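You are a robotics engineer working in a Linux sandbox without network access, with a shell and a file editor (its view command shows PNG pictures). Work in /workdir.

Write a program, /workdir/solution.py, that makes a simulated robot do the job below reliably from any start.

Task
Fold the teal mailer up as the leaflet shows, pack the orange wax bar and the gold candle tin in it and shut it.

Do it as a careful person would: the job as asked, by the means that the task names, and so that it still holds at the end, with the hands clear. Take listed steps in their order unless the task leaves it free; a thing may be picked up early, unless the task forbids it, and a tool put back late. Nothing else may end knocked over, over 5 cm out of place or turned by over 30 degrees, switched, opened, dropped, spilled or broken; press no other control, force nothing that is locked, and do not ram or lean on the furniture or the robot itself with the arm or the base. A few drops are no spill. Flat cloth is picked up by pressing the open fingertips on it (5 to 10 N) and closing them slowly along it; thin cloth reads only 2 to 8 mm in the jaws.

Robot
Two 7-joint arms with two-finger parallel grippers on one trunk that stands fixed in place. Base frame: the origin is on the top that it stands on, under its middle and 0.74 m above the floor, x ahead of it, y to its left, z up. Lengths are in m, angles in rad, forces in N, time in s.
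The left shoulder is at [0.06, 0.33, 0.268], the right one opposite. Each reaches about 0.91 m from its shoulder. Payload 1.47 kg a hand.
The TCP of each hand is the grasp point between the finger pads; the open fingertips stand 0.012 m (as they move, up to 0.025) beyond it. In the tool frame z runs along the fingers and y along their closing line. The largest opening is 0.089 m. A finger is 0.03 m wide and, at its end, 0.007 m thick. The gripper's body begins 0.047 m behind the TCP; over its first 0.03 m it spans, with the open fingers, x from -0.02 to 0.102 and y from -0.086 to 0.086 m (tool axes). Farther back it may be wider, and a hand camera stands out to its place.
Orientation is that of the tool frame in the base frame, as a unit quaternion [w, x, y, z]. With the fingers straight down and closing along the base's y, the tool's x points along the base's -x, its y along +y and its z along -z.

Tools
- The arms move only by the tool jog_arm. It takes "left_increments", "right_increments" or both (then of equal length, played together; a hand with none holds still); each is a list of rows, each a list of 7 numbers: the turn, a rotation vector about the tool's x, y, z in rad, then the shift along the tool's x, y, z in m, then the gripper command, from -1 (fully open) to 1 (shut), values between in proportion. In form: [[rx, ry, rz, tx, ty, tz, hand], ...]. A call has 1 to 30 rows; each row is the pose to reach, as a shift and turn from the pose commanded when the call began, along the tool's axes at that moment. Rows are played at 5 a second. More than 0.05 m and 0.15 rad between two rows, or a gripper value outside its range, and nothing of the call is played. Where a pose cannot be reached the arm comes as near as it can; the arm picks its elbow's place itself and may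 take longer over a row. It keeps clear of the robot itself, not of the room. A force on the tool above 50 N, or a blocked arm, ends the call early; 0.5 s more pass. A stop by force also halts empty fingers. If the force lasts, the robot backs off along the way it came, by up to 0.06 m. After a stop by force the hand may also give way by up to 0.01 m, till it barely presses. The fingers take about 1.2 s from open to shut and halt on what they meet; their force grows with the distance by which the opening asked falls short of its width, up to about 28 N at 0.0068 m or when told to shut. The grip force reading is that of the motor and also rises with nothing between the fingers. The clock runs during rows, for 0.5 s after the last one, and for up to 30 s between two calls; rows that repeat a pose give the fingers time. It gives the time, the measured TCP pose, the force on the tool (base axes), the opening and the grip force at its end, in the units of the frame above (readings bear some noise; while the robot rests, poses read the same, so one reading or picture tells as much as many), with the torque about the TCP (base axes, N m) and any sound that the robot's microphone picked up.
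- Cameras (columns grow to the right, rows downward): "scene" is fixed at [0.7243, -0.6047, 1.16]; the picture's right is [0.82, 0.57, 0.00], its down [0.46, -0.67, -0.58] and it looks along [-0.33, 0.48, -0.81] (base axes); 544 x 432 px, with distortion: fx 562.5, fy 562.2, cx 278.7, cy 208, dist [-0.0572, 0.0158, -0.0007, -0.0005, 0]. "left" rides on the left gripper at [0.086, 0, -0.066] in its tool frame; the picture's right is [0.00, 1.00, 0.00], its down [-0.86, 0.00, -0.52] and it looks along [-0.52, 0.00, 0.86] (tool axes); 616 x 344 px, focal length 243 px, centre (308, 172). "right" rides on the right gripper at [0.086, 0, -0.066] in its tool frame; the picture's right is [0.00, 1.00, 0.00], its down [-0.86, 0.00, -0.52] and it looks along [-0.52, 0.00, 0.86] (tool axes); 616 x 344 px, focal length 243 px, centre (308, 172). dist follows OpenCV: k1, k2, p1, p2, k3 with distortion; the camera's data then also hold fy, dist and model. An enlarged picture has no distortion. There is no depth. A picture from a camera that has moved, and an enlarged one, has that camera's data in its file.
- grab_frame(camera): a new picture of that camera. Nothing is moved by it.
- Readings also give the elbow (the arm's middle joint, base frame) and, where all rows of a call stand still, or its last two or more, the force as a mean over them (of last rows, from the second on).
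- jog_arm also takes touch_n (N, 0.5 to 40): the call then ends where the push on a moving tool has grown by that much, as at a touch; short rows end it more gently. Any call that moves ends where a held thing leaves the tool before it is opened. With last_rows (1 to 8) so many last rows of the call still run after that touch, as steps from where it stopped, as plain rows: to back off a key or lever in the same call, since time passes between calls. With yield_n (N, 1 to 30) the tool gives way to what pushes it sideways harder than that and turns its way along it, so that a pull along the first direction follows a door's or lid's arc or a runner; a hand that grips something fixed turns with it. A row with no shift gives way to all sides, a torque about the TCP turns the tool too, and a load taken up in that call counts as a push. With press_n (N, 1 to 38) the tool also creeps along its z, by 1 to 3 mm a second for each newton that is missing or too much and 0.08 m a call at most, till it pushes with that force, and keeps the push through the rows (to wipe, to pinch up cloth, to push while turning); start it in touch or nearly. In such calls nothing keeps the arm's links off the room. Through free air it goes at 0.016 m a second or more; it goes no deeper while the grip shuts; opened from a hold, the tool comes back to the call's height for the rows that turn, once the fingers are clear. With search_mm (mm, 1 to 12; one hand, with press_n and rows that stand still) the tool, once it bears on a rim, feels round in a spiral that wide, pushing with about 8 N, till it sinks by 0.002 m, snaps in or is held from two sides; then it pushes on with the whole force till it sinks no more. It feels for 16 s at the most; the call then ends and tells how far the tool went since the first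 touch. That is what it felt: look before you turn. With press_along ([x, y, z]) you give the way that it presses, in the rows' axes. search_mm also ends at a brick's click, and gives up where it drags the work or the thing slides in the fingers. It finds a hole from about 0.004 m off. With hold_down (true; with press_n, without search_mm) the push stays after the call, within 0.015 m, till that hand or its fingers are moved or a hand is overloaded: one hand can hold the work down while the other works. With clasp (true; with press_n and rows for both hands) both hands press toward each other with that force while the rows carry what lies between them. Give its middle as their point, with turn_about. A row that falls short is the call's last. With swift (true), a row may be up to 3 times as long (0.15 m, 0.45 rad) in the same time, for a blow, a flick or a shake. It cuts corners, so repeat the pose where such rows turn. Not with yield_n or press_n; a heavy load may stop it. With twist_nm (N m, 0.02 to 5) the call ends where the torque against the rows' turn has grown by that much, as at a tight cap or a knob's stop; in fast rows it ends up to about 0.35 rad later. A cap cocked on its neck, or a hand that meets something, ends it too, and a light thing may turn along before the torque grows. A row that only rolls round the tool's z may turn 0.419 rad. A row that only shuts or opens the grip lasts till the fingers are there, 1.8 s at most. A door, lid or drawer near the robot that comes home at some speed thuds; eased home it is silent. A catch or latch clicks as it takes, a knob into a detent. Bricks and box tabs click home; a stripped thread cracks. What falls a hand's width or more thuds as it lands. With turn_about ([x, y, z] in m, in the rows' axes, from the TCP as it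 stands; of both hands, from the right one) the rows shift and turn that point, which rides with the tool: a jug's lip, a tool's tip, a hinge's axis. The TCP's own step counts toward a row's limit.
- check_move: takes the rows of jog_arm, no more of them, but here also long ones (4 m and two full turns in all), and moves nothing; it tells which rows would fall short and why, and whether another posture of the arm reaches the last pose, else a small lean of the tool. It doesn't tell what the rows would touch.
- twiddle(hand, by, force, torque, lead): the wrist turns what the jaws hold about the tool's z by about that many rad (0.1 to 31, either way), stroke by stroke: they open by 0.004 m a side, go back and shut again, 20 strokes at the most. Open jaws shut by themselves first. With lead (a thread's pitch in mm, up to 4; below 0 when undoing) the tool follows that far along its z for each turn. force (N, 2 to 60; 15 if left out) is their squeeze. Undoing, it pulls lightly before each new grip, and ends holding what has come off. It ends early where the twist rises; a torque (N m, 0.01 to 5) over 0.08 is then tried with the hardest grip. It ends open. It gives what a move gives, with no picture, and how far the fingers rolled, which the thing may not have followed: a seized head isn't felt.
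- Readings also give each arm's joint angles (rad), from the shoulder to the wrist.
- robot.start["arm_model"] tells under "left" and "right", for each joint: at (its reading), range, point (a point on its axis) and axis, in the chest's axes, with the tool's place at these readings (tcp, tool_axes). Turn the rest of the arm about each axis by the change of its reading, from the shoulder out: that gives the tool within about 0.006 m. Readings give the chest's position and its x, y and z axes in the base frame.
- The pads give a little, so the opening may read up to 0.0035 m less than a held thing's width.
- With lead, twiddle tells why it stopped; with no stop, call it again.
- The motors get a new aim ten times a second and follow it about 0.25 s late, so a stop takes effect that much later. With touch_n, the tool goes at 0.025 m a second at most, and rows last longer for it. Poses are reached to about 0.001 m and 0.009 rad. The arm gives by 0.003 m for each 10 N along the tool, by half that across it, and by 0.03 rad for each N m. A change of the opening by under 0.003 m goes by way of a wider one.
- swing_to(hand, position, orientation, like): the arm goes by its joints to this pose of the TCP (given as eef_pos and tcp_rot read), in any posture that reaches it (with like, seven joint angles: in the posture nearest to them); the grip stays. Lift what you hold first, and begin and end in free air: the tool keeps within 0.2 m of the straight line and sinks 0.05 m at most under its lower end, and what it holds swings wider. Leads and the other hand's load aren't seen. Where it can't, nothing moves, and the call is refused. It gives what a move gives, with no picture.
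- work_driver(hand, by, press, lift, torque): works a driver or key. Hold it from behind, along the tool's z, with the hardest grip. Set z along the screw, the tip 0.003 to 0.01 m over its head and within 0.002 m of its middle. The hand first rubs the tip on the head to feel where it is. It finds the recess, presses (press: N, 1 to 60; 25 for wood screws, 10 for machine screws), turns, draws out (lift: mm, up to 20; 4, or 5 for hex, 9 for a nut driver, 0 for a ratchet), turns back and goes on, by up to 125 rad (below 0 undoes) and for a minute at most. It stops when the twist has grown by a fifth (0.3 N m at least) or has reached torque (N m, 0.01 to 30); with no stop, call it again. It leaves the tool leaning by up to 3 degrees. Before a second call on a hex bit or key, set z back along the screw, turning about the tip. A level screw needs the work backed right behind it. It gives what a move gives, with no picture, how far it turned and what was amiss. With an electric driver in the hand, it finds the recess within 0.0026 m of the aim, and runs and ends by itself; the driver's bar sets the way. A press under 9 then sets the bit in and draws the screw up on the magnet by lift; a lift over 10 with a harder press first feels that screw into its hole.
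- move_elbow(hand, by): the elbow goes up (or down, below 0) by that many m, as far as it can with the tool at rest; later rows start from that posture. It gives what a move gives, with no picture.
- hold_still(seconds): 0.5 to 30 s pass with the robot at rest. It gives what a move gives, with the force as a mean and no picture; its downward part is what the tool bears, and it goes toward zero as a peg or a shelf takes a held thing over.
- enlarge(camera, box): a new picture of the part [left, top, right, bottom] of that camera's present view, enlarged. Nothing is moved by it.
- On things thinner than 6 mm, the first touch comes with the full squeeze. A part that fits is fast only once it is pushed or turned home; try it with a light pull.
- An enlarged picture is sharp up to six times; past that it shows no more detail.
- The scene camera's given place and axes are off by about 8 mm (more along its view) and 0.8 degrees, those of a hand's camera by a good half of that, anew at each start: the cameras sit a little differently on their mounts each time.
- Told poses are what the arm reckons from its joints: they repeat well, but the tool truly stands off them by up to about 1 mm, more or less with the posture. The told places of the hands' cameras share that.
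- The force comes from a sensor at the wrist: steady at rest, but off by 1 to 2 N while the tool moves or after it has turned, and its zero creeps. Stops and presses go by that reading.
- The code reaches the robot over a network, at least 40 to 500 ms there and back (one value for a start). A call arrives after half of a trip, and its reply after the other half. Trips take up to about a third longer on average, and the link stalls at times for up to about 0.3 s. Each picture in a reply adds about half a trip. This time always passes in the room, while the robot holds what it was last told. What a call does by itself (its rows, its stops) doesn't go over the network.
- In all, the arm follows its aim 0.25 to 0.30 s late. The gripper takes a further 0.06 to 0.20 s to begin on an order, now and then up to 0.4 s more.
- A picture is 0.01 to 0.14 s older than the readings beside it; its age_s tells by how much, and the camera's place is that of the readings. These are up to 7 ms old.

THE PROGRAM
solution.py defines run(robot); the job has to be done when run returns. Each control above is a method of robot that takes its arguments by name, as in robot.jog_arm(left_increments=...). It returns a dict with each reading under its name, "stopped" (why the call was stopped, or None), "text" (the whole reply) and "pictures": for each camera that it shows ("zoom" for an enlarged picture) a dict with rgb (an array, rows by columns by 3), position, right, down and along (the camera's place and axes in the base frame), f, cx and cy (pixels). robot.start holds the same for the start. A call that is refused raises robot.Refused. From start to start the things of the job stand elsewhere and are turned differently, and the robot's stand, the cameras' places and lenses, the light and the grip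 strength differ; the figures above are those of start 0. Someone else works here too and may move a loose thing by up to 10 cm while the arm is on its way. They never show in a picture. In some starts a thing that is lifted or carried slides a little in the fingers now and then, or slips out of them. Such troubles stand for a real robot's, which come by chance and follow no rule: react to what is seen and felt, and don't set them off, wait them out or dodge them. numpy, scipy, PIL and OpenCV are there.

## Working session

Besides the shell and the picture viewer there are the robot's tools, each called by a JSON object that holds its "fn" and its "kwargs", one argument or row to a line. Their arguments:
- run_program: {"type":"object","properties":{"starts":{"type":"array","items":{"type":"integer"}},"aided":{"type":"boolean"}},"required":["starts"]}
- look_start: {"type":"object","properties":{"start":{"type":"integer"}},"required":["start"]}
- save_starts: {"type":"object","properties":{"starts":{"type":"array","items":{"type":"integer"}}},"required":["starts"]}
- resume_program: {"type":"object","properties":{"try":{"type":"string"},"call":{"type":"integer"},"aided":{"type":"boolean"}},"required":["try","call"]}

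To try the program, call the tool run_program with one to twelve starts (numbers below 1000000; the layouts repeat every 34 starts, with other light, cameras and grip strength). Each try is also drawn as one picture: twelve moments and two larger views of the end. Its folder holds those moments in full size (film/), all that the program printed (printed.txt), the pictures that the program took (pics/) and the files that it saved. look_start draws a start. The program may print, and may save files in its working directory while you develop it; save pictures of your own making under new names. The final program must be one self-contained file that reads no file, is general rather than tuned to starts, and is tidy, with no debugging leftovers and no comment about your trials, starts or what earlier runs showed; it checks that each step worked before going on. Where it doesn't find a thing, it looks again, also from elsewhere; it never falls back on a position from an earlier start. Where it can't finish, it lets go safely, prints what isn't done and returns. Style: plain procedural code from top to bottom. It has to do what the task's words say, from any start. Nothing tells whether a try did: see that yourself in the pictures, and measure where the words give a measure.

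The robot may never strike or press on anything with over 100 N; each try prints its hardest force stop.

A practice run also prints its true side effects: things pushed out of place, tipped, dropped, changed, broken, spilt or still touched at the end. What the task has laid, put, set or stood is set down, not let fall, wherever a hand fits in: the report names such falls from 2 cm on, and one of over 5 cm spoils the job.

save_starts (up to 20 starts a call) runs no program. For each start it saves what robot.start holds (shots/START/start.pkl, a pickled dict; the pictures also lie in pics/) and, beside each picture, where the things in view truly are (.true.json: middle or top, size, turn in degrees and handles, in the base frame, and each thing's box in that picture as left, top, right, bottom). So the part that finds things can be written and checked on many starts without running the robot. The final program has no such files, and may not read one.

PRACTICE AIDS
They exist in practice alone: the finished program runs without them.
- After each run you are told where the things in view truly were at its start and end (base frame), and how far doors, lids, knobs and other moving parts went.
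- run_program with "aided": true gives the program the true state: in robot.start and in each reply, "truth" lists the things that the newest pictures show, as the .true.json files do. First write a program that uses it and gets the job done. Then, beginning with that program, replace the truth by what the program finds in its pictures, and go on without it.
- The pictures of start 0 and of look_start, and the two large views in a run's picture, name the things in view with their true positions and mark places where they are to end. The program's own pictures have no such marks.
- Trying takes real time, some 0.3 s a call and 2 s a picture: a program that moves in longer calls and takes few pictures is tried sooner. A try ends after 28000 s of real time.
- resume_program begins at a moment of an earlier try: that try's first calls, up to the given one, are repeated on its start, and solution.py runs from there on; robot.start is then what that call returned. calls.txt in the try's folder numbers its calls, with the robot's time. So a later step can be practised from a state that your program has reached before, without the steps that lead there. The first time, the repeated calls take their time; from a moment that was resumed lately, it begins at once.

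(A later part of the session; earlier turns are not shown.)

```bash
cd /workdir && sed -n 480,900p solution.py
```

```text
    return ((np.abs(offsets) < 3).sum() / max(len(offsets), 80),) + unpack(numbers)


def search_mailer(views, reach, swivel):
    """The place near the expected one at which the mailer's shape covers the most teal."""
    shape = folded_panels(state["fold"])
    shifts, swivels = np.arange(-reach, reach + 1, 50), np.arange(-swivel, swivel + 1, 20)
    grid = [state["box"] + change for change in itertools.product(shifts, shifts, swivels)]
    grid.sort(key=lambda box: -overlap(views, box, shape))
    peaks = [climb(lambda box: overlap(views, box, shape), box, [20, 20, 8], 4) for box in grid[:4]]
    return max(peaks, key=lambda peak: peak[1])[0]


def look():
    """Find the mailer again with both hand cameras; gives the views, or None if it is not seen."""
    views = [take_view(hand) for hand in SIDE]
    fits = [fit_outline(views, state["box"], False)]
    if fits[0][0] < 0.7:
        fits.append(fit_outline(views, search_mailer(views, 100, 40), False))
    share, box, fold, _ = max(fits, key=lambda fit: fit[0])
    if share < 0.4:
        return None
    state["box"] = box
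    state["fold"].update({name: angle for name, angle in fold.items() if name in ("back", "lid")})
    return views


def crease_angle(views, name, candidates):
    """The candidate angle of a crease that suits the views best; the first one wins a near tie."""
    scores = [overlap(views, state["box"], folded_panels({**state["fold"], name: angle}))
              for angle in candidates]
    scores[0] += 6
    return candidates[int(np.argmax(scores))]


def find_table_edge(views):
    """The x at which the pale table top ends in front of the work place, or None."""
    xs, ys = np.arange(200.0, 600), np.arange(WORK_Y - 150.0, WORK_Y + 200, 5)
    grid = np.array([(x, y, 0) for y in ys for x in xs])
    found = []
    for view in views:
        pixels = to_pixels(view, camera_of(view), grid).reshape(len(ys), len(xs), 2)
        blue = np.where((view["teal"] > 0) | view["hidden"], np.nan, view["rgb"][..., 2])
        profile = sample(blue, pixels)
        drop = np.nan_to_num(profile[:, :-6] - profile[:, 6:])
        found += list(xs[drop.argmax(1) + 3][drop.max(1) > 0.2 * state["white"][view["hand"]][2]])
    found = np.array(found)
    agreeing = max((found[np.abs(found - x) < 5] for x in found), key=len, default=[])
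    return float(np.median(agreeing)) if len(agreeing) >= 20 else None


# ---------------------------------------------------------------- seeing the goods

GOODS = {
    "wax bar": {"rim": np.array([(45, 21), (-45, 21), (-45, -21), (45, -21)]),
                "height": 17, "width": 42, "coloured": (0.8, 2), "slot": -35},
    "candle tin": {"rim": np.array([(27 * cos(a), 27 * sin(a)) for a in range(0, 360, 15)]),
                   "height": 20, "width": 54, "coloured": (0.15, 0.85), "slot": 32}}


def see_good(view, name, foot=0, held=False):
    """(x, y, heading) of a good whose underside is at about the height `foot`, or None.

    It is known by its outline and by the share of it that is warm in colour: the tin has a pale label.
    """
    def likeness(numbers):
        x, y, heading, nearer, tilt = numbers
        corners = solid @ (turn(box_axes()[:, 0], tilt) @ turn(UP, heading)).T + middle_at(x, y, nearer)
        model = cv2.convexHull(to_pixels(view, camera, corners).astype(np.float32))
        shared = cv2.intersectConvexConvex(model, hull)[0]
        return shared / (cv2.contourArea(model) + cv2.contourArea(hull) - shared) - doubt

    def middle_at(x, y, nearer):
        middle = np.array([x, y, foot + good["height"] / 2])
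        return middle + nearer * unit(camera[0] - middle)

    good, camera = GOODS[name], camera_of(view)
    solid = np.array([(*point, z * good["height"]) for point in good["rim"] for z in (-0.5, 0.5)])
    grid = np.indices(view["warmth"].shape)[::-1].reshape(2, -1).T
    spots = to_plane(view, grid, foot + good["height"] / 2)[:, :2].reshape(*view["warmth"].shape, 2)
    allowed = ((spots > [-90, -470]) & (spots < [state["edge"] + 5 + 40 * held, 470])).all(2)
    allowed &= (np.linalg.norm(spots - camera[0][:2], axis=2) < 470) & ~view["hidden"]
    if held:
        allowed &= np.linalg.norm(spots - state[view["hand"]][0][:2], axis=2) < 110
    best, top = None, 0.75
    for level in (0.11, 0.19, 0.3, 0.46):
        mask = allowed & (view["warmth"] > level)
        labels = ndimage.label(cv2.dilate(mask.astype(np.uint8), np.ones((3, 3), np.uint8)))[0] * mask
        for label in np.flatnonzero(np.bincount(labels.ravel())[1:] > 80) + 1:
            patch = labels == label
            centre, radius = cv2.minEnclosingCircle(spots[patch].astype(np.float32))
            if not 20 < radius < 90 or np.percentile(view["warmth"][patch], 97) < 0.36:
                continue
            hull = cv2.convexHull(grid[patch.ravel()].astype(np.float32))
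            coloured = patch.sum() / (cv2.contourArea(hull) + cv2.arcLength(hull, True) / 2)
            doubt = 0 if good["coloured"][0] < coloured < good["coloured"][1] else 0.14
            start = max((np.r_[centre, heading, 0, 0] for heading in range(0, 180, 20)), key=likeness)
            (x, y, heading, nearer, _), score = climb(likeness, start, [4, 4, 8, 6 * held, 5 * held], 4)
            if score > top:
                best, top = np.r_[middle_at(x, y, nearer)[:2], heading], score
    return best


# ---------------------------------------------------------------- handling the mailer

def resting(side):
    """A pose beside the mailer that is clear of it and has it in view."""
    ahead = max(0, side * (state["box"][2] - 90))
    return tip(turn(UP, -side * ahead) @ [side * 175, -70, 160], outward(side, 8, -8, 20 + ahead), 80)


def rest(routes):
    """Lead hands along their routes to their resting poses."""
    move({hand: [*route, resting(SIDE[hand])] for hand, route in routes.items()})
    for hand in routes:
        untwist(hand)


def survey_pose(side, second=False):
    if second:
        return np.array([275.0, side * 150 - 70, 240]), pointing_down(side * 90), 89
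    return np.array([355.0, side * 170 - 55, 280]), pointing_down(0), 89


def locate():
    """Find the mailer from where the hands are, or else from higher up."""
    views = look()
    if views is None:
        free = {hand: state[hand] for hand in SIDE if hand != state["holder"]}
        move({hand: [with_gap(shifted(pose, SIDE[hand] * 30, -20, 80), 80)] for hand, pose in free.items()})
        views = look()
        move({hand: [pose] for hand, pose in free.items()})
    if views is None:
        raise RuntimeError("the mailer is not seen in the shape that it should have")
    return views


def confirm_place():
    """Make sure that the mailer lies where it was thought to; gives the views."""
    before, views = state["box"], locate()
    if length(state["box"] - before) > 9:
        raise RuntimeError("the mailer has shifted")
    return views


def confirm_crease(views, name, candidates):
    """Make sure that a crease stands at the first of these angles rather than at another."""
    state["fold"][name] = crease_angle(views, name, candidates)
    if state["fold"][name] != candidates[0]:
        raise RuntimeError(f"the crease {name} is not folded")


def approach(hand, route):
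    """Follow a route to just short of the mailer, and follow the mailer if it has moved meanwhile."""
    go(hand, *route())
    for _ in range(3):
        locate()
        if length(route()[-1][0] - state[hand][0]) < 8:
            return
        go(hand, *route()[-2:])


def hold_front(side, u=50, axes=lambda side: outward(side, 15)):
    """Pinch the upright front wall from above with the hand of this side."""
    hand = HAND[side]
    for _ in range(3):
        approach(hand, lambda: [tip((side * (u + 15), -70, 125), axes(side), 40),
                                tip((side * u, -59, 90), axes(side), 40)])
        go(hand, *[tip((side * u, v, z), axes(side), 40) for v, z in ((-59, 80), (-59, 28), (-56.5, 28))])
        go(hand, tip((side * u, -56.5, 28), axes(side)))
        if 1.5 < gap_of(hand) < 6:
            state["holder"], state["fold"]["front"] = hand, 90
            return
        go(hand, tip((side * u, -59, 28), axes(side), 40), tip((side * u, -59, 90), axes(side), 40))
    raise RuntimeError("the front wall could not be gripped")


def let_go():
    """Open the holding hand, draw it straight back and rest it."""
    hand = state["holder"]
    set_gap(hand, 30)
    state["holder"] = None
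    rest({hand: [drawn_back(state[hand], 70)]})


def slide_to(inset, y, heading):
    """Slide the held mailer to `inset` behind the table's edge; the other hand keeps pace."""
    goal = np.array([state["edge"] - inset, y, heading], float)
    steps = int(max(length((goal - state["box"])[:2]) / 14, abs(goal[2] - state["box"][2]) / 3.5)) + 1
    position, axes, gap = state[state["holder"]]
    position, axes, routes = to_box(position), box_axes().T @ axes, {hand: [] for hand in SIDE}
    for box in np.linspace(state["box"], goal, steps + 1)[1:]:
        state["box"] = box
        for hand, route in routes.items():
            holding = to_base(position), box_axes() @ axes, gap
            route.append(holding if hand == state["holder"] else resting(SIDE[hand]))
    move(routes)
    untwist(HAND[-SIDE[state["holder"]]])


def hold_at(side, inset, y, heading, **grip):
    """End with the mailer at the given place and its front wall held by the hand of this side."""
    for _ in range(4):
        if state["holder"] not in (None, HAND[side]):
            let_go()
        if state["holder"] is None:
            hold_front(side, **grip)
        slide_to(inset, y, heading)
        goal = state["box"]
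        locate()
        if gap_of(HAND[side]) > 1.5 and length(state["box"] - goal) < 10:
            return
        let_go()
    raise RuntimeError("the mailer does not stay in the grip")


def press_down(hand, force):
    """Press the resting fingertips down, and a little toward the shoulder so that they do not skid."""
    way = 0.4 * unit((state["shoulder"][hand] - state[hand][0]) * [1, 1, 0]) - UP
    for _ in range(3):
        lack = force - force_on(hand)[2]
        if lack < 4:
            return
        position, axes, gap = state[hand]
        go(hand, (position + way * lack / 2.2, axes, gap), speed=30)


def overfold(hand, end, pushing):
    """Push the front (-1) or back (+1) wall on to well past upright, as card springs back."""
    asked = 135
    for _ in range(5):
        position, axes, _ = measured(hand)
        _, v, z = to_box(position + axes @ [-15, 0, tip_reach(0)])
        lack = 145.5 - atan2(z - 1.5, end * v - 56.5)
        if lack < 1 or length(force_on(hand)) > 22:
            break
        asked += min(8, lack)
        go(hand, pushing(asked), speed=30)
    dwell(6)


# ---------------------------------------------------------------- folding the tray

def survey():
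    """Find the flat blank and the table's edge, and calibrate the hand cameras on the blank."""
    for side in (-1, 1):
        swing(HAND[side], survey_pose(side))
    views = []
    for lift in (0, 60):
        for second in (False, True):
            move({HAND[side]: [shifted(survey_pose(side, second), dz=lift)] for side in HAND})
            views += [take_view(hand) for hand in SIDE]
        state["box"] = np.array([220.0, -60, 90])
        share, box, _, mounts = fit_outline(views[-4:], search_mailer(views[-2:], 200, 180), True)
        if share > 0.6 and abs(box[2] - 90) < 50:
            state.update(box=box, mounts=mounts)
            state["edge"] = find_table_edge(views[-2:])
            if state["edge"] is not None:
                return
    raise RuntimeError("no flat mailer is seen with its front wall toward a free table edge ahead")


def drag_to_edge():
    """Stroke the blank with the fingertips until its front wall overhangs the table; it follows in part.

    Fingertips dig in when pushed away from their shoulder, so strokes to the right are the right hand's.
    """
    def stand_aside(side):
        position = np.array([state["edge"] + 40, side * 255 - 50, 230])
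        if length(state[HAND[side]][0] - position) > 20:
            swing(HAND[side], (position, pointing_down(side * 22 - 22), 89))

    follows, depth, guard = np.array([0.43, 0.53]), 3, 18
    for _ in range(24):
        middle = state["box"][:2]
        lack = [state["edge"] - 80 + 0.7 * abs(state["box"][2] - 90), WORK_Y] - middle
        if abs(lack[0]) < 8 and abs(lack[1]) < 20:
            stand_aside(-1)
            return
        stroke = np.clip(lack / follows, [-105, -150], [105, 150]) * ([1, 0] if abs(lack[1]) < 20 else [0, 1])
        side = -1 if stroke[1] < 0 else 1
        hand, axes = HAND[side], pointing_down(side * 20)
        start = np.r_[np.maximum(middle - 0.3 * stroke, [150, -1000]),
                      tip_reach(0) + 3 - depth * (2 if stroke[1] else 1)]
        stand_aside(-side)
        swing(hand, (start + 90 * UP, axes, 0))
        go(hand, (start + 12 * UP, axes, 0))
        go(hand, (start, axes, 0), speed=15)
        if feel_to(hand, (start + np.r_[stroke, 0], axes, 0), guard) > 5:
            depth, guard = max(1.5, depth - 0.75), min(26, guard + 2)
        state["box"] = state["box"] + np.r_[(state[hand][0] - start)[:2] * follows, 0]
        go(hand, shifted(state[hand], dz=100))
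        locate()
    raise RuntimeError("the blank could not be drawn to the table's edge")


def raise_front_wall():
    """Pin the floor with the left hand and sweep the overhanging front wall up with the right."""
    def slanting():
        return pointing_down(np.clip(state["box"][2] - 90, -20, 10), 45)

    def pushing(angle):
        radius, back = (62.5, -14) if angle <= 45 else (48.5, 0)
        point = (-24, -56.5 - radius * cos(angle) - 1.5 * sin(angle), 1.5 + radius * sin(angle) - 1.5 * cos(angle))
        return tip(point, slanting(), 0, (-15, np.clip(30 * (slanting().T @ box_axes())[1, 1], -7, 7), back))

    def pinning(z):
        return tip((10, 30, z), stance(min(0, 45 - state["box"][2]), 18, 10), 0, (15, 0, 0))

    drag_to_edge()
    move({"left": [pinning(45)], "right": [tip((-24, -160, 60), slanting())]})
    confirm_place()
    go("left", pinning(12), pinning(-3), speed=50)
    press_down("left", 20)
    go("right", tip((-24, -142, -22), slanting(), 0, (-15, 0, 0)), pushing(-8))
    go("right", *[pushing(angle) for angle in range(0, 136, 5)], speed=100)
    overfold("right", -1, pushing)
    go("right", *[pushing(angle) for angle in range(140, 60, -10)], speed=100)
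    state["fold"].update({"front": 84, ("front ear", 1): -8, ("front ear", -1): -8})
    rest({hand: [shifted(state[hand], dz=80)] for hand in SIDE})
    confirm_crease(locate(), "front", (84, 45, 0))


def raise_back_wall():
    """Tip the blank up by its front wall, catch the lid from below, press the floor flat and push on."""
    def pushing(angle):
        radius = np.interp(angle, [45, 80, 95], [205, 140, 52])
        point = (np.interp(angle, [45, 90], [15, 70]), 56.5 + radius * cos(angle) + 1.5 * sin(angle),
                 1.5 + radius * sin(angle) - 1.5 * cos(angle))
        axes = stance(90, np.interp(angle, [45, 90, 140], [0, -15, -5]), np.interp(angle, [115, 145], [45, 20]))
        return tip(point, axes, 0, (-15, 0, 0))

    def corridor(x, y, heading):
        return np.array([x, y, 240.0]), pointing_down(heading), 0

    def holding(z=28, gap=0):
        return tip((35, -56.5, z), stance(0), gap)

    def pinning(z):
        return tip((135, -20, z), stance(0, 35), 0, (15, 0, 0))

    inset = min(18, state["edge"] - 320)
    if state["box"][2] > 96:
        hold_at(-1, 40, WORK_Y, 90)
    hold_at(1, inset, WORK_Y, 90, u=35, axes=outward)
    go("right", corridor(290, -280, -20), corridor(195, -190, 70), corridor(170, -135, 180),
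       tip((15, 300, 150), stance(90, 0, 45)))
    go("left", *[pitched(holding(), -inset, 0, angle) for angle in range(3, 40, 3)])
    go("right", pitched(pitched(pushing(45), -58, 0, -32), -inset, 0, 32))
    go("left", pitched(holding(), -inset, 0, 32))
    state["box"] = np.array([state["edge"] - 63, state["box"][1], 90])
    move({"left": [pitched(holding(), -58, 0, 32)], "right": [pushing(45)]}, speed=50)
    set_gap("left", 36)
    state["holder"] = None
    go("left", pitched(holding(100, 36), -58, 0, 32), pinning(90), pinning(35))
    state["box"][0] += 4
    go("left", pinning(4), speed=40)
    press_down("left", 22)
    state["fold"]["lid"] = 10
    if crease_angle([take_view("left")], "back", (35, 12, 0)) == 35:
        go("right", *[pushing(angle) for angle in (50, 55, 60, 65, 70, 75, 80, 83, 86, 89, 92, 95)], speed=100)
        go("right", *[pushing(angle) for angle in range(100, 136, 5)], speed=100)
        overfold("right", 1, pushing)
        go("right", *[pushing(angle) for angle in range(140, 99, -10)], speed=100)
        go("right", tip((60, 100, 75), stance(90, 0, 30)), tip((30, 135, 150), stance(90)))
    move({"left": [shifted(state["left"], 0, 0, 60), resting(1)], "right": [tip((20, 135, 275), stance(90))]})
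    swing("right", shifted(resting(-1), 100, 0, 170))
    rest({hand: [] for hand in SIDE})
    state["fold"].update({"front": 84, "lid": 2, ("back ear", 1): -10, ("back ear", -1): -10})
    confirm_crease([take_view(hand) for hand in SIDE], "back", (85, 60, 30, 15, 0))
    locate()


def straighten_back_wall():
    """Draw the lid forward by its top edge until its weight no longer tilts the back wall."""
    def route(*points):
        return [tip(point, stance(0, 8)) for point in points]

    for reach in (6, -2, -10):
        if state["fold"]["back"] + state["fold"]["lid"] >= 88:
            return
        go("left", *route((120, -10, 250), (45, 40, 250), (45, 140, 245), (45, 140, 205)))
        go("left", *route((45, reach, 205)), speed=100)
        dwell(2)
        rest({"left": route((45, 75, 205), (45, 80, 250), (120, -10, 250))})
        state["fold"].update(back=87, lid=4)
        locate()


def fold_ears(side):
    """Sweep the back ear and then the front ear of one side in."""
    def pushing(end, angle, radius, z, axes):
        point = (side * (95 + radius * cos(angle) + 1.5 * sin(angle)),
                 end * (57.5 + end - radius * sin(angle) + 1.5 * cos(angle)), z)
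        return tip_against(point, (side * sin(angle), end * cos(angle), 0), axes)

    def front(angle):
        axes = outward(side, 12, np.interp(angle, [90, 140], [-12, -4]), np.interp(angle, [60, 140], [0, 50]))
        return pushing(-1, angle, 38, 28, axes)

    def back(angle):
        forward, lean = np.interp(angle, [20, 100], [0, 85]), np.interp(angle, [20, 95], [39, 22])
        axes = pointing_down(state["box"][2] - 90 + side * (90 - forward), lean)
        return pushing(1, angle, np.interp(angle, [0, 90], [42, 36]), np.interp(angle, [80, 160], [38, 28]), axes)

    def beside():
        return tip((side * 185, 40, 80), back(0)[1])

    hand = HAND[side]
    if side < 0:
        hold_at(1, 35, WORK_Y, 120, u=68, axes=lambda side: stance(180, 25))
    else:
        hold_at(-1, 35, WORK_Y + 25, 70)
    go(hand, beside(), shifted(back(-40), side * 45, 0, 5), back(-40))
    go(hand, *[back(angle) for angle in np.linspace(-33, 155 + 8 * side, 20)], speed=100)
    dwell(4)
    go(hand, *[back(angle) for angle in range(150, 69, -10)], shifted(back(65), side * 20, -20, 50))
    go(hand, shifted(front(-45), dz=45), front(-45))
    go(hand, *[front(angle) for angle in range(-33, 148, 10)], speed=100)
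    dwell(4)
    go(hand, *[front(angle) for angle in range(140, 69, -10)], shifted(front(65), dz=50), beside())
```

```bash
cd /workdir && sed -n 900,1322p solution.py
```

```text
    go(hand, *[front(angle) for angle in range(140, 69, -10)], shifted(front(65), dz=50), beside())
    state["fold"].update({("front ear", side): 87, ("back ear", side): 83})
    near = take_view(hand)
    rest({hand: []})
    confirm_crease(confirm_place(), ("back ear", side), (83, 20, 0))
    confirm_crease([near], ("front ear", side), (87, -8))
    slide_to(37, WORK_Y, 93)


def roll_side_wall(side):
    """Lift the outer wall, roll the inner wall over the ears and push till its tabs click home."""
    def lifting(angle):
        point = (side * (98 + 105 * cos(angle) + 8 * sin(angle)), -53, 1.5 + 105 * sin(angle) - 1.5 * cos(angle))
        return tip(point, stance(-90, 0, -45), 0, (-15, 0, -16))

    def tipping(angle):
        point = (side * (95 + 44 * cos(angle) + 11 * sin(angle)), -54.5, 64.5 + 44 * sin(angle) - 8 * cos(angle))
        ahead = np.interp(angle, [90, 120], [0, 16])
        return tip(point, stance(-90, 0, -45), 0, (ahead - 15, 0, ahead - 16))

    def rolling(angle):
        twist, radius = np.interp(angle, [150, 190], [0, 1]), np.interp(angle, [150, 230], [44, 52])
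        axes = outward(side, np.interp(angle, [200, 250], [0, -8]), 40 * twist - 45, 90 - 90 * twist)
        normal = np.array([side * sin(angle), 0, -cos(angle)])
        margin = 5 + np.abs(axes.T @ box_axes() @ normal) @ [15, 6.5, 0]
        return tip([side * (95 + radius * cos(angle)), 30 * twist - 45, 64.5 + radius * sin(angle)]
                   + margin * normal, axes)

    def pushing(u):
        return tip((side * u, -15, np.interp(u, [66, 120], [14, 24])), outward(side, -8, -5), 0, (15, 0, 0))

    def over(u, v, z):
        return tip((side * u, v, z), outward(side, -6, -5))

    def press_top():
        go(hand, over(93, 0, 80))
        for z in (60, 57, 54):
            go(hand, over(93, 0, z), speed=30)
            home = force_on(hand)[2] > 18 and state["clicks"] >= clicks + 2
            if home:
                break
        rest({hand: [over(93, -20, 120)]})
        return home

    hand, clicks = HAND[side], state["clicks"]
    hold_at(-side, 33, WORK_Y, 90)
    if side > 0:
        straighten_back_wall()
    go(hand, tip((side * 201, -110, 60), stance(-90, 0, -45)),
       tip((side * 201, -85, -18), stance(-90, 0, -45), 0, (-15, 0, 0)), lifting(-5))
    go(hand, *[lifting(angle) for angle in range(5, 86, 10)], *[tipping(angle) for angle in range(100, 141, 10)],
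       *[rolling(angle) for angle in range(150, 241, 10)], speed=100)
    go(hand, pushing(66), pushing(100), speed=30)
    for u in range(106, 123, 4):
        go(hand, pushing(u), speed=30)
        if abs(force_on(hand)[0]) > 17:
            break
    go(hand, shifted(pushing(u - 12), dz=-8), over(64, -15, 22), speed=60)
    go(hand, over(64, -10, 80))
    unrolled = dict(state["fold"])
    state["fold"].update({(name, side): 90 for name in ("front ear", "back ear", "outer", "top", "inner")})
    if not press_top() and look() is not None:
        go(hand, over(93, -20, 120))
        press_top()
    if state["clicks"] < clicks + 2:
        state["fold"] = unrolled
        raise RuntimeError("the tabs of a side wall did not click home")


# ---------------------------------------------------------------- packing

def parked(side):
    return np.array([540.0, side * 270, 400]), pointing_down(0), 89


def beside_tray(lean=15, z=100, gap=85):
    return tip((200, -5, z), stance(-90, 0, -lean), gap)


def clearance(hand, joints, others):
    """The least room that an arm posture leaves to the mast, arm bases, mailer, goods and joint limits."""
    def to_block(point, low, high):
        return length(point - np.clip(point, low, high))

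    arm, gripper = arm_balls(hand, joints)
    low, high = np.array(state["model"][hand]["range"]).T
    room = [min(*(joints - low), *(high - joints), joints[3] - 0.6, joints[5]) * 200 - 20]
    for point, radius in arm + gripper:
        room += [length(point[:2]) - 25 - radius, to_block(point, (20, 0, 0), (20, 0, 110)) - 55 - radius,
                 to_block(to_box(point), (-140, 55, 0), (140, 70, 170)) - radius,
                 to_block(to_box(point), (-85, 55, 0), (85, 70, 230)) - radius,
                 to_block(to_box(point), (-100, -60, 0), (100, 60, 66)) - radius, 485 - point[1] - radius]
    for point, radius in gripper:
        for shoulder in state["shoulder"].values():
            room += [length((point - shoulder)[:2]) - 75 - radius, length(point - shoulder) - 125 - radius]
        room += [length(point - np.r_[other[:2], 15]) - 28 - radius for other in others]
    return min(room)


def choose_grasps(name, place, others):
    """The hand that takes a good across its width with the most room on the way, and its poses, best first."""
    width = GOODS[name]["width"]
    if name == "wax bar":
        headings = [(place[2] + flip + skew, abs(skew)) for flip in (0, 180) for skew in (0, -15, 15, -30, 30)]
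    else:
        headings = [(heading, 0) for heading in range(-120, 121, 20)]
    choices = []
    for hand in SIDE:
        first = plain_posture(hand, beside_tray())
        for (heading, skew), lean in itertools.product(headings, (12, 20, 28)):
            if cos(heading) < -0.8:
                continue
            axes = pointing_down(heading, lean)
            position = np.r_[place[:2], 2 + 15 * sin(lean)] - axes[:, 2] * tip_reach(width)
            grasp = position, axes, width + 24 + skew / 2
            joints, room = first, 30
            for pose in rows_between(beside_tray(), drawn_back(grasp, 50), 1, 6) + [grasp]:
                joints, miss = solve_joints(hand, joints, pose, 3)
                room = min(room, clearance(hand, joints, others), 60 - miss)
            strain = skew / 3 + lean / 8 + abs(joints[6]) + 4 * max(0, 1.8 - joints[3])
            choices.append((room + min(room, 10) - strain, hand, grasp))
    choices.sort(key=lambda choice: -choice[0])
    return choices[0][1], [grasp for _, hand, grasp in choices if hand == choices[0][1]]


def find_goods(names, attempt):
    """Look over the table until the first of these goods is seen; gives all that were seen on the way."""
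    lookouts = [("left", 340, 200, 0), ("left", 290, 110, -40), ("left", 400, 300, 10)]
    lookouts = lookouts[attempt % 3:] + lookouts[:attempt % 3] + [("right", 400, -300, 0)]
    seen = {}
    for count, (hand, x, y, heading) in enumerate(lookouts):
        swing(hand, (np.array([x, y, 280.0]), pointing_down(heading), 89))
        view = take_view(hand)
        seen.update({name: place for name in names if (place := see_good(view, name)) is not None})
        if len(seen) == len(names) or (names[0] in seen and count > 0):
            return seen
    raise RuntimeError("the " + names[0] + " was not found")


def pick_up(names, attempt):
    """Try to lift the first of these goods; gives the hand that holds it, or None."""
    name, seen = names[0], find_goods(names, attempt)
    place = seen.pop(name)
    hand, grasps = choose_grasps(name, place, list(seen.values()))
    go(HAND[-SIDE[hand]], parked(-SIDE[hand]))
    swing(hand, shifted(beside_tray(), 0, -60, 160))
    go(hand, beside_tray())
    grasp = next((grasp for grasp in grasps[:8] if reachable(hand, drawn_back(grasp, 50), grasp)), grasps[0])
    go(hand, drawn_back(grasp, 50))
    near = see_good(take_view(hand), name)
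    if near is not None and length((near - place)[:2]) < 15:
        grasp = grasp[0] + np.r_[(near - place)[:2], 0], grasp[1], grasp[2]
        go(hand, drawn_back(grasp, 25), speed=80)
        if feel_to(hand, grasp, 4) < 3:
            set_gap(hand, 0)
            if holds(hand, name):
                state["holder"] = hand
                go(hand, shifted(state[hand], dz=30), speed=60)
                return hand
            set_gap(hand, grasp[2])
        go(hand, drawn_back(grasp, 50))
    go(hand, beside_tray(), shifted(beside_tray(), 0, -60, 160), parked(SIDE[hand]))
    return None


def holds(hand, name):
    return abs(gap_of(hand) - GOODS[name]["width"]) < 5


def put_in(hand, name):
    """Carry a held good low over the table, then over the side wall, and set it down, unless it gets lost."""
    def over(u, v, z):
        return tip((u, v, height + z), stance(-90, -7 * np.sign(slot), -min(lean, 22)))

    slot, width = GOODS[name]["slot"], GOODS[name]["width"]
    lean = np.degrees(np.arccos(-state[hand][1][2, 2]))
    height = 2 + 15 * sin(lean)
    go(hand, with_gap(beside_tray(lean, height + 30, width), 0), speed=150)
    if not holds(hand, name):
        return
    place = see_good(take_view(hand), name, 30, held=True)
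    v = 5 if place is None else np.clip(-to_box(np.r_[place[:2], 0])[1], -15, 25)
    locate()
    go(hand, shifted(state[hand], dz=50), speed=150)
    for _ in range(2):
        approach(hand, lambda: [over(slot, -5, 80), over(slot, v, 76)])
        go(hand, over(slot, v, 76))
        if not holds(hand, name) or feel_to(hand, over(slot, v, 3), 3) < 25:
            break
        go(hand, over(slot, v, 80), speed=80)
    else:
        go(hand, over(210, -5, 80), speed=150)
        feel_to(hand, over(210, -5, 0), 3)
    set_gap(hand, width + 9)


def tidy_tray(hand):
    """Look into the tray and set right what lies in the way of flap or wings; gives the goods that are in it."""
    side = SIDE[hand]
    for chances in (2, 1, 0):
        go(hand, shifted(state[hand], 0, -8, max(0, 135 - state[hand][0][2])),
           tip((-10 * side, -30, 135), outward(side, 5, -5), 80))
        view = next(view for view in locate() if view["hand"] == hand)
        inside = {name: place for name in GOODS if (place := see_good(view, name, 3)) is not None
                  and (np.abs(to_box(np.r_[place[:2], 0])[:2]) < [90, 55]).all()}
        astray = [name for name, place in inside.items() if lies_astray(name, place)]
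        if not astray or not chances:
            return list(inside)
        set_right(hand, astray[0], inside[astray[0]])


def lies_astray(name, place):
    u, v, _ = to_box(np.r_[place[:2], 0])
    rim = GOODS[name]["rim"] @ turn(UP, place[2] - state["box"][2])[:2, :2].T
    return abs(u - GOODS[name]["slot"]) > 15 or v + rim[:, 1].min() < -47


def set_right(hand, name, place):
    """Take a good that lies in the tray, raise it a little and set it down in its place."""
    good = GOODS[name]
    u, v, _ = to_box(np.r_[place[:2], 0])
    skew = (place[2] - state["box"][2]) % 180 - 90 if name == "wax bar" else 0
    if abs(skew) > 50:
        return
    grasp = with_gap(tip((u, v, 9), stance(skew - 90, -0.28 * u, -8), good["width"]), good["width"] + 13)
    goal = tip((good["slot"], 4, 10), stance(-90, -0.28 * good["slot"], -8), good["width"])
    go(hand, shifted(grasp, 0, -8, 90), shifted(grasp, dz=22), speed=120)
    if feel_to(hand, grasp, 4) < 3:
        set_gap(hand, 0)
        if holds(hand, name):
            go(hand, shifted(state[hand], dz=6), with_gap(shifted(goal, dz=6), 0), speed=50)
            feel_to(hand, with_gap(goal, 0), 3)
        set_gap(hand, good["width"] + 9)


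def pack_goods():
    hold_at(1, 66, WORK_Y - 20, 90)
    let_go()
    move({hand: [parked(SIDE[hand])] for hand in SIDE})
    for attempt in range(7):
        names = state["unpacked"]
        hand = pick_up(names, attempt)
        if hand is not None:
            put_in(hand, names[0])
            state["holder"] = None
            inside = tidy_tray(hand)
            state["unpacked"] = [name for name in names if name not in inside]
            go(hand, tip((0, -90, 230), stance(-90), 89), parked(SIDE[hand]))
        if not state["unpacked"]:
            return
    raise RuntimeError("the " + names[0] + " could not be brought into the mailer")


# ---------------------------------------------------------------- shutting the lid

def on_lid(u, radius):
    """The point of the open lid that lies `radius` above its hinge."""
    back, lid = state["fold"]["back"], state["fold"]["back"] + state["fold"]["lid"]
    return np.array([u, 56.5 + 62.6 * cos(back) + radius * cos(lid), 1.5 + 62.6 * sin(back) + radius * sin(lid)])


def above_lid():
    return tip((30, -10, 270), stance(0, 8), 46)


def hold_flap(side):
    """Pinch the upright tuck flap from above with the hand of this side, after the other hand has let it go."""
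    hand, other = HAND[side], HAND[-side]
    if state["holder"] == hand:
        return
    if state["holder"] == other:
        set_gap(other, 40)
        state["holder"] = None
        rest({other: [shifted(state[other], -side * 15, 0, 60), tip((-side * 170, -20, 240), outward(-side, 15), 40)]})
    for _ in range(3):
        approach(hand, lambda: [tip((side * 150, -30, 255), outward(side, 15), 50),
                                tip(on_lid(side * 55, 128) + 63 * UP, outward(side, 15), 50)])
        go(hand, tip(on_lid(side * 40, 128), outward(side, 15), 50))
        go(hand, tip(on_lid(side * 40, 128), outward(side, 15)))
        if 1.5 < gap_of(hand) < 6:
            state["holder"] = hand
            return
        go(hand, with_gap(state[hand], 50), with_gap(shifted(state[hand], dz=70), 50))
    raise RuntimeError("the tuck flap could not be gripped")


def fold_wing(side):
    def pushing(angle):
        point = on_lid(side * 87.2, 66) + [side * (42 * cos(angle) + 1.5 * sin(angle)),
                                           1.5 * cos(angle) - 42 * sin(angle), 0]
        axes = outward(side, np.interp(angle, [0, 70], [3, 15]), np.interp(angle, [30, 150], [-8, -30]))
        return tip_against(point, (side * sin(angle), cos(angle), 0), axes)

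    hand = HAND[side]
    if length(state["box"] - [state["edge"] - 62, LID_Y, 90]) > 25:
        rest({hand: [] for hand in SIDE})
        hold_at(-1, 62, LID_Y, 90)
        let_go()
    hold_flap(-side)
    go(hand, *[shifted(pushing(0), side * du, dv) for du, dv in ((38, -50), (36, 22), (0, 22))])
    go(hand, *[pushing(angle) for angle in range(0, 155, 11)], speed=100)
    dwell(5)
    rest({hand: [pushing(angle) for angle in range(140, 69, -10)] + [tip((side * 150, -10, 150), pushing(70)[1])]})
    state["fold"]["wing", side] = 89
    confirm_crease(locate(), ("wing", side), (89, 40, 0))


def pin_side_wall():
    go("right", *[tip((u, -15, z), outward(-1, 15), 0, (-15, 0, 0)) for u, z in ((-135, 120), (-95, 80))])
    go("right", shifted(state["right"], dz=-15), speed=30)
    press_down("right", 24)


def fold_flap():
    hold_flap(1)
    pin_side_wall()
    _, v, z = on_lid(0, 110.4)
    gripping = state["left"]
    farthest = 100 + np.clip(state["fold"]["back"] + state["fold"]["lid"] - 92, 0, 10)
    go("left", *[pitched(gripping, v, z, angle) for angle in np.linspace(10, farthest, 10)])
    dwell(4)
    go("left", *[pitched(gripping, v, z, angle) for angle in range(90, 59, -10)])
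    set_gap("left", 30)
    go("left", drawn_back(state["left"], 60), above_lid())
    swing("left", above_lid(), twist=0.3)
    state["holder"], state["fold"]["flap"] = "right", 57
    confirm_crease(locate(), "flap", (57, 10))


def shut_lid():
    """Cup lid and flap between the open fingers, lead the flap in behind the front wall, press home."""
    def cupping(slope, tuck):
        droop = tuck - slope
        point = (10, 61.5 - 110.4 * cos(slope) - 34 * cos(droop) - 1.5 * sin(droop),
                 64 + 110.4 * sin(slope) - 34 * sin(droop) + 1.5 * cos(droop))
        return tip(point, stance(0, 8, min(15, slope - 44)), 46, (0, 23, 0))

    def pressing(slope, radius, lean):
        return tip((10, 57 - radius * cos(slope), 67.5 + radius * sin(slope)), stance(0, 8, lean), 46, (0, -23, 0))

    if state["holder"] is None:
        pin_side_wall()
        go("left", shifted(state["left"], dz=110), above_lid())
    first = cupping(atan2(110, 61.5 - on_lid(0, 110.4)[1]), 58)
    go("left", shifted(first, dz=50), first)
    go("left", *[cupping(*step) for step in ((80, 90), (70, 102), (59, 108), (45, 108), (34, 108), (23, 106))],
       speed=45)
    go("left", pressing(19, 75, -8), speed=40)
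    press_down("right", 22)
    go("left", pressing(10, 82, 5), pressing(0, 85, 5), pressing(-3, 85, 5), speed=35)
    dwell(4)
    home = measured("left")[0][2] < pressing(0, 85, 5)[0][2] + 1
    rest({hand: [shifted(state[hand], dz=50)] for hand in SIDE})
    state["holder"] = None
    state["fold"].update(dict.fromkeys(("back", "lid", "flap", ("wing", 1), ("wing", -1)), 90))
    confirm_crease([take_view(hand) for hand in SIDE], "lid", (90, 70, 50, 25))
    if not home:
        raise RuntimeError("the lid did not go all the way down")


# ---------------------------------------------------------------- the job

STEPS = (("finding the mailer", survey),
         ("raising the front wall", raise_front_wall),
         ("raising the back wall", raise_back_wall),
         ("folding in the ears on the right", fold_ears, -1),
         ("folding in the ears on the left", fold_ears, 1),
         ("rolling and locking the side wall on the left", roll_side_wall, 1),
         ("rolling and locking the side wall on the right", roll_side_wall, -1),
         ("packing the wax bar and the candle tin", pack_goods),
         ("folding the lid's wing on the left", fold_wing, 1),
         ("folding the lid's wing on the right", fold_wing, -1),
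         ("folding the tuck flap", fold_flap),
         ("shutting the lid", shut_lid))


def begin(robot):
    model, chest = robot.start["arm_model"], np.array(robot.start["chest position"]) * 1000
    state.update(robot=robot, reading=robot.start, model=model, chest=chest, clicks=0, holder=None,
                 unpacked=list(GOODS), box=np.zeros(3), edge=None, fold={}, white={},
                 mounts={hand: np.zeros(6) for hand in SIDE},
                 shoulder={hand: chest + np.array(model[hand]["point"][0]) * 1000 for hand in SIDE})
    state.update({hand: measured(hand) for hand in SIDE})


def stand_clear():
    """Set down what is carried, open both hands, draw them back along their fingers and raise them."""
    for hand in SIDE:
        try:
            if state["holder"] == hand and gap_of(hand) > 10:
                feel_to(hand, shifted(state[hand], dz=max(-140, 22 - state[hand][0][2])), 3)
            set_gap(hand, min(89, max(state[hand][2], gap_of(hand) + 12)))
            back = drawn_back(state[hand], 60)
            go(hand, back, shifted(back, dz=max(0, 280 - back[0][2])), speed=100)
        except (RuntimeError, state["robot"].Refused) as trouble:
            print("The", hand, "hand could not draw back:", trouble)
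    state["holder"] = None


def try_step(title, step, *arguments):
    """Try a step up to three times, each time from the resting poses anew; tells whether it was done."""
    for attempt in range(3):
        try:
            if attempt and state["edge"] is not None:
                for side, hand in HAND.items():
                    swing(hand, shifted(resting(side), dz=110))
                rest({hand: [] for hand in SIDE})
                locate()
            step(*arguments)
            return True
        except (RuntimeError, state["robot"].Refused) as trouble:
            print("Trouble in " + title + ":", trouble)
            stand_clear()
    return False


def run(robot):
    begin(robot)
    for number, step in enumerate(STEPS):
        if not try_step(*step):
            print("Not done:", "; ".join(title for title, *_ in STEPS[number:]))
            return
    print("The mailer is folded, packed and shut.")
```

{"fn": "run_program", "kwargs": {
  "starts": [214,215,216,217,218,219,220,221,222,223,224,225]
}}

```text
start 214: the program ran to its end; ended at 675 s after 432 calls; force stops 0; side effects: none; picture: runs/070_start214/film.png
truly, at the start (base frame, m): teal mailer middle [0.263, -0.04, 0.002], turned 102.0 degrees; orange wax bar middle [0.346, 0.266, 0.009], turned 85.0 degrees; teal mailer inside top [0.259, -0.04, 0.003], turned 102.0 degrees; gold candle tin middle [0.101, 0.129, 0.01], turned -174.0 degrees; teal mailer front wall middle [0.349, -0.021, 0.002], turned to 0.0 degrees (shut 90.0, open 0.0); teal mailer left front ear middle [0.373, -0.139, 0.002], turned to -0.0 degrees (shut 90.0, open 0.0); teal mailer left outer wall middle [0.29, -0.167, 0.002], turned to 0.0 degrees (shut 90.0, open 0.0); teal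 mailer left wall top middle [0.297, -0.201, 0.002], turned to 0.0 degrees (shut 90.0, open 0.0); teal mailer right front ear middle [0.323, 0.096, 0.002], turned to -0.0 degrees (shut 90.0, open 0.0); teal mailer left inner wall middle [0.304, -0.234, 0.002], turned to 0.0 degrees (shut 90.0, open 0.0); teal mailer back wall middle [0.177, -0.058, 0.002], turned to -0.0 degrees (shut 90.0, open 0.0); teal mailer right outer wall middle [0.236, 0.088, 0.002], turned to -0.0 degrees (shut 90.0, open 0.0); teal mailer left back ear middle [0.203, -0.175, 0.002], turned to 0.0 degrees (shut 90.0, open 0.0); teal mailer right wall top middle [0.229, 0.122, 0.002], turned to 0.0 degrees (shut 90.0, open 0.0); teal mailer right back ear middle [0.154, 0.06, 0.002], turned to 0.0 degrees (shut 90.0, open 0.0); teal mailer right inner wall middle [0.222, 0.155, 0.002], turned to 0.0 degrees (shut 90.0, open 0.0)
truly, at the end (base frame, m): teal mailer middle [0.367, -0.138, 0.002], turned 90.0 degrees; orange wax bar middle [0.346, 0.266, 0.009], turned 85.0 degrees; teal mailer inside top [0.363, -0.138, 0.003], turned 90.0 degrees; gold candle tin middle [0.101, 0.129, 0.01], turned -174.0 degrees; teal mailer tuck flap middle [0.29, -0.138, 0.194], turned to 42.1 degrees (shut 90.0, open 0.0); teal mailer left lid wing middle [0.285, -0.248, 0.117], turned to 0.8 degrees (shut 90.0, open 0.0); teal mailer lid middle [0.285, -0.138, 0.117], turned to 4.0 degrees (shut 90.0, open 0.0); teal mailer right inner wall middle [0.367, 0.015, 0.054], turned to 60.3 degrees (shut 90.0, open 0.0); teal mailer right lid wing middle [0.278, -0.029, 0.116], turned to -16.4 degrees (shut 90.0, open 0.0); teal mailer left front ear middle [0.402, -0.235, 0.034], turned to 85.0 degrees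 (shut 90.0, open 0.0); teal mailer front wall middle [0.427, -0.138, 0.033], turned to 84.4 degrees (shut 90.0, open 0.0); teal mailer right front ear middle [0.403, -0.034, 0.034], turned to 70.0 degrees (shut 90.0, open 0.0); teal mailer left back ear middle [0.327, -0.238, 0.037], turned to 78.0 degrees (shut 90.0, open 0.0); teal mailer right wall top middle [0.367, 0.023, 0.022], turned to 33.0 degrees (shut 90.0, open 0.0); teal mailer back wall middle [0.303, -0.138, 0.032], turned to 75.5 degrees (shut 90.0, open 0.0); teal mailer right back ear middle [0.327, -0.042, 0.037], turned to 87.8 degrees (shut 90.0, open 0.0)
truly, parts that move: teal mailer front wall turns from 90 (shut) to 0 (open) degrees: 0 at the start, 0 to 141.2 on the way, 84.4 at the end; teal mailer left front ear turns from 90 (shut) to 0 (open) degrees: -0 at the start, -13.2 to 148.1 on the way, 85 at the end; teal mailer left outer wall turns from 90 (shut) to 0 (open) degrees: 0 at the start, 0 to 2.7 on the way, 0.1 at the end; teal mailer left wall top turns from 90 (shut) to 0 (open) degrees: 0 at the start, -0.3 to 0.4 on the way, 0.2 at the end; teal mailer right front ear turns from 90 (shut) to 0 (open) degrees: -0 at the start, -13.2 to 151.2 on the way, 70 at the end; teal mailer left inner wall turns from 90 (shut) to 0 (open) degrees: 0 at the start, -0.2 to 0.3 on the way, 0.2 at the end; teal mailer back wall turns from 90 (shut) to 0 (open) degrees: -0 at the start, -8.1 to 134.2 on the way, 75.5 at the end; teal mailer right outer wall turns from 90 (shut) to 0 (open) degrees: -0 at the start, -0.1 to 90.1 on the way, 16.6 at the end
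Trouble in raising the back wall: the crease back is not folded
Trouble in raising the back wall: the crease back is not folded
Trouble in rolling and locking the side wall on the left: the tabs of a side wall did not click home
Trouble in rolling and locking the side wall on the left: the tabs of a side wall did not click home
Trouble in rolling and locking the side wall on the left: the tabs of a side wall did not click home
Not done: rolling and locking the side wall on the left; rolling and locking the side wall on the right; packing the wax bar and the candle tin; folding the lid's wing on the left; folding the lid's wing on the right; folding the tuck flap; shutting the lid

start 215: the program ran to its end; ended at 548 s after 319 calls; force stops 0; side effects: none; picture: runs/070_start215/film.png
truly, at the start (base frame, m): teal mailer middle [0.166, -0.048, 0.002], turned 104.0 degrees; orange wax bar middle [0.221, 0.314, 0.009], turned -111.0 degrees; teal mailer inside top [0.162, -0.049, 0.003], turned 104.0 degrees; gold candle tin middle [0.005, 0.158, 0.01], turned -2.0 degrees; teal mailer front wall middle [0.251, -0.026, 0.002], turned to 0.0 degrees (shut 90.0, open 0.0); teal mailer right front ear middle [0.22, 0.09, 0.002], turned to -0.0 degrees (shut 90.0, open 0.0); teal mailer left front ear middle [0.279, -0.143, 0.002], turned to -0.0 degrees (shut 90.0, open 0.0); teal mailer right outer wall middle [0.133, 0.078, 0.002], turned to -0.0 degrees (shut 90.0, open 0.0); teal mailer right wall top middle [0.125, 0.112, 0.002], turned to 0.0 degrees (shut 90.0, open 0.0); teal mailer left outer wall middle [0.198, -0.174, 0.002], turned to 0.0 degrees (shut 90.0, open 0.0); teal mailer right inner wall middle [0.116, 0.145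, 0.002], turned to 0.0 degrees (shut 90.0, open 0.0); teal mailer left wall top middle [0.206, -0.208, 0.002], turned to 0.0 degrees (shut 90.0, open 0.0); teal mailer left inner wall middle [0.215, -0.241, 0.002], turned to 0.0 degrees (shut 90.0, open 0.0)
truly, at the end (base frame, m): teal mailer right wall top middle [0.246, 0.057, 0.064], turned to 92.4 degrees (shut 90.0, open 0.0); teal mailer left wall top middle [0.242, -0.133, 0.064], turned to 92.8 degrees (shut 90.0, open 0.0); teal mailer right outer wall middle [0.246, 0.061, 0.033], turned to 89.6 degrees (shut 90.0, open 0.0); teal mailer right lid wing middle [0.245, 0.049, 0.039], turned to 89.5 degrees (shut 90.0, open 0.0); teal mailer left outer wall middle [0.242, -0.136, 0.033], turned to 89.6 degrees (shut 90.0, open 0.0); teal mailer right inner wall middle [0.246, 0.054, 0.033], turned to 86.9 degrees (shut 90.0, open 0.0); teal mailer left lid wing middle [0.242, -0.125, 0.039], turned to 89.9 degrees (shut 90.0, open 0.0); teal mailer left inner wall middle [0.242, -0.129, 0.033], turned to 86.5 degrees (shut 90.0, open 0.0); teal mailer lid middle [0.244, -0.038, 0.062], turned to 91.2 degrees (shut 90.0, open 0.0); teal mailer front wall middle [0.301, -0.039, 0.033], turned to 89.1 degrees (shut 90.0, open 0.0); teal mailer back wall middle [0.188, -0.037, 0.033], turned to 91.2 degrees (shut 90.0, open 0.0); thumb nut middle [0.193, -0.515, 0.008], turned -90.0 degrees; vent pipe middle [0.108, -0.522, 0.039], turned -90.0 degrees; pipe rack middle [0.108, -0.55, 0.01], turned 90.0 degrees; vent pipe middle [0.108, -0.578, 0.039], turned -90.0 degrees
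truly, parts that move: teal mailer front wall turns from 90 (shut) to 0 (open) degrees: 0 at the start, 0 to 141.1 on the way, 89.1 at the end; teal mailer right front ear turns from 90 (shut) to 0 (open) degrees: -0 at the start, -12.8 to 148.8 on the way, 89.5 at the end; teal mailer left front ear turns from 90 (shut) to 0 (open) degrees: -0 at the start, -12.8 to 151 on the way, 89.5 at the end; teal mailer right outer wall turns from 90 (shut) to 0 (open) degrees: -0 at the start, -0.1 to 90.4 on the way, 89.6 at the end; teal mailer right wall top turns from 90 (shut) to 0 (open) degrees: 0 at the start, 0 to 98.2 on the way, 92.4 at the end; teal mailer left outer wall turns from 90 (shut) to 0 (open) degrees: 0 at the start, 0 to 90.4 on the way, 89.6 at the end; teal mailer right inner wall turns from 90 (shut) to 0 (open) degrees: 0 at the start, 0 to 109.5 on the way, 86.9 at the end; teal mailer left wall top turns from 90 (shut) to 0 (open) degrees: 0 at the start, 0 to 98.8 on the way, 92.8 at the end
The mailer is folded, packed and shut.

start 216: the program ran to its end; ended at 627 s after 326 calls; force stops 0; side effects: none; picture: runs/070_start216/film.png
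truly, at the start (base frame, m): teal mailer middle [0.238, -0.053, 0.002], turned 94.0 degrees; orange wax bar middle [0.292, 0.266, 0.009], turned 115.0 degrees; teal mailer inside top [0.234, -0.053, 0.003], turned 94.0 degrees; gold candle tin middle [0.103, 0.135, 0.01], turned 157.0 degrees; teal mailer front wall middle [0.325, -0.048, 0.002], turned to 0.0 degrees (shut 90.0, open 0.0); teal mailer left front ear middle [0.332, -0.167, 0.002], turned to -0.0 degrees (shut 90.0, open 0.0); teal mailer right front ear middle [0.317, 0.072, 0.002], turned to -0.0 degrees (shut 90.0, open 0.0); teal mailer left outer wall middle [0.246, -0.183, 0.002], turned to 0.0 degrees (shut 90.0, open 0.0); teal mailer left wall top middle [0.248, -0.218, 0.002], turned to 0.0 degrees (shut 90.0, open 0.0); teal mailer right outer wall middle [0.229, 0.077, 0.002], turned to -0.0 degrees (shut 90.0, open 0.0); teal mailer left inner wall middle [0.25, -0.252, 0.002], turned to 0.0 degrees (shut 90.0, open 0.0); teal mailer back wall middle [0.15, -0.059, 0.002], turned to -0.0 degrees (shut 90.0, open 0.0); teal mailer right inner wall middle [0.225, 0.146, 0.002], turned to 0.0 degrees (shut 90.0, open 0.0); teal mailer left back ear middle [0.159, -0.178, 0.002], turned to 0.0 degrees (shut 90.0, open 0.0)
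truly, at the end (base frame, m): teal mailer right wall top middle [0.305, 0.058, 0.064], turned to 91.8 degrees (shut 90.0, open 0.0); teal mailer left wall top middle [0.299, -0.132, 0.064], turned to 92.7 degrees (shut 90.0, open 0.0); teal mailer right outer wall middle [0.305, 0.062, 0.033], turned to 89.6 degrees (shut 90.0, open 0.0); teal mailer right lid wing middle [0.304, 0.05, 0.039], turned to 91.5 degrees (shut 90.0, open 0.0); teal mailer left outer wall middle [0.299, -0.135, 0.033], turned to 89.6 degrees (shut 90.0, open 0.0); teal mailer left lid wing middle [0.299, -0.124, 0.039], turned to 89.4 degrees (shut 90.0, open 0.0); teal mailer right inner wall middle [0.305, 0.055, 0.033], turned to 87.5 degrees (shut 90.0, open 0.0); teal mailer left inner wall middle [0.299, -0.128, 0.033], turned to 86.6 degrees (shut 90.0, open 0.0); teal mailer lid middle [0.302, -0.037, 0.062], turned to 91.2 degrees (shut 90.0, open 0.0); teal mailer front wall middle [0.359, -0.038, 0.033], turned to 89.1 degrees (shut 90.0, open 0.0); teal mailer back wall middle [0.246, -0.035, 0.033], turned to 91.2 degrees (shut 90.0, open 0.0); thumb nut middle [0.243, -0.515, 0.008], turned -90.0 degrees; vent pipe middle [0.158, -0.522, 0.039], turned -90.0 degrees; pipe rack middle [0.158, -0.55, 0.01], turned 90.0 degrees; vent pipe middle [0.158, -0.578, 0.039], turned -90.0 degrees
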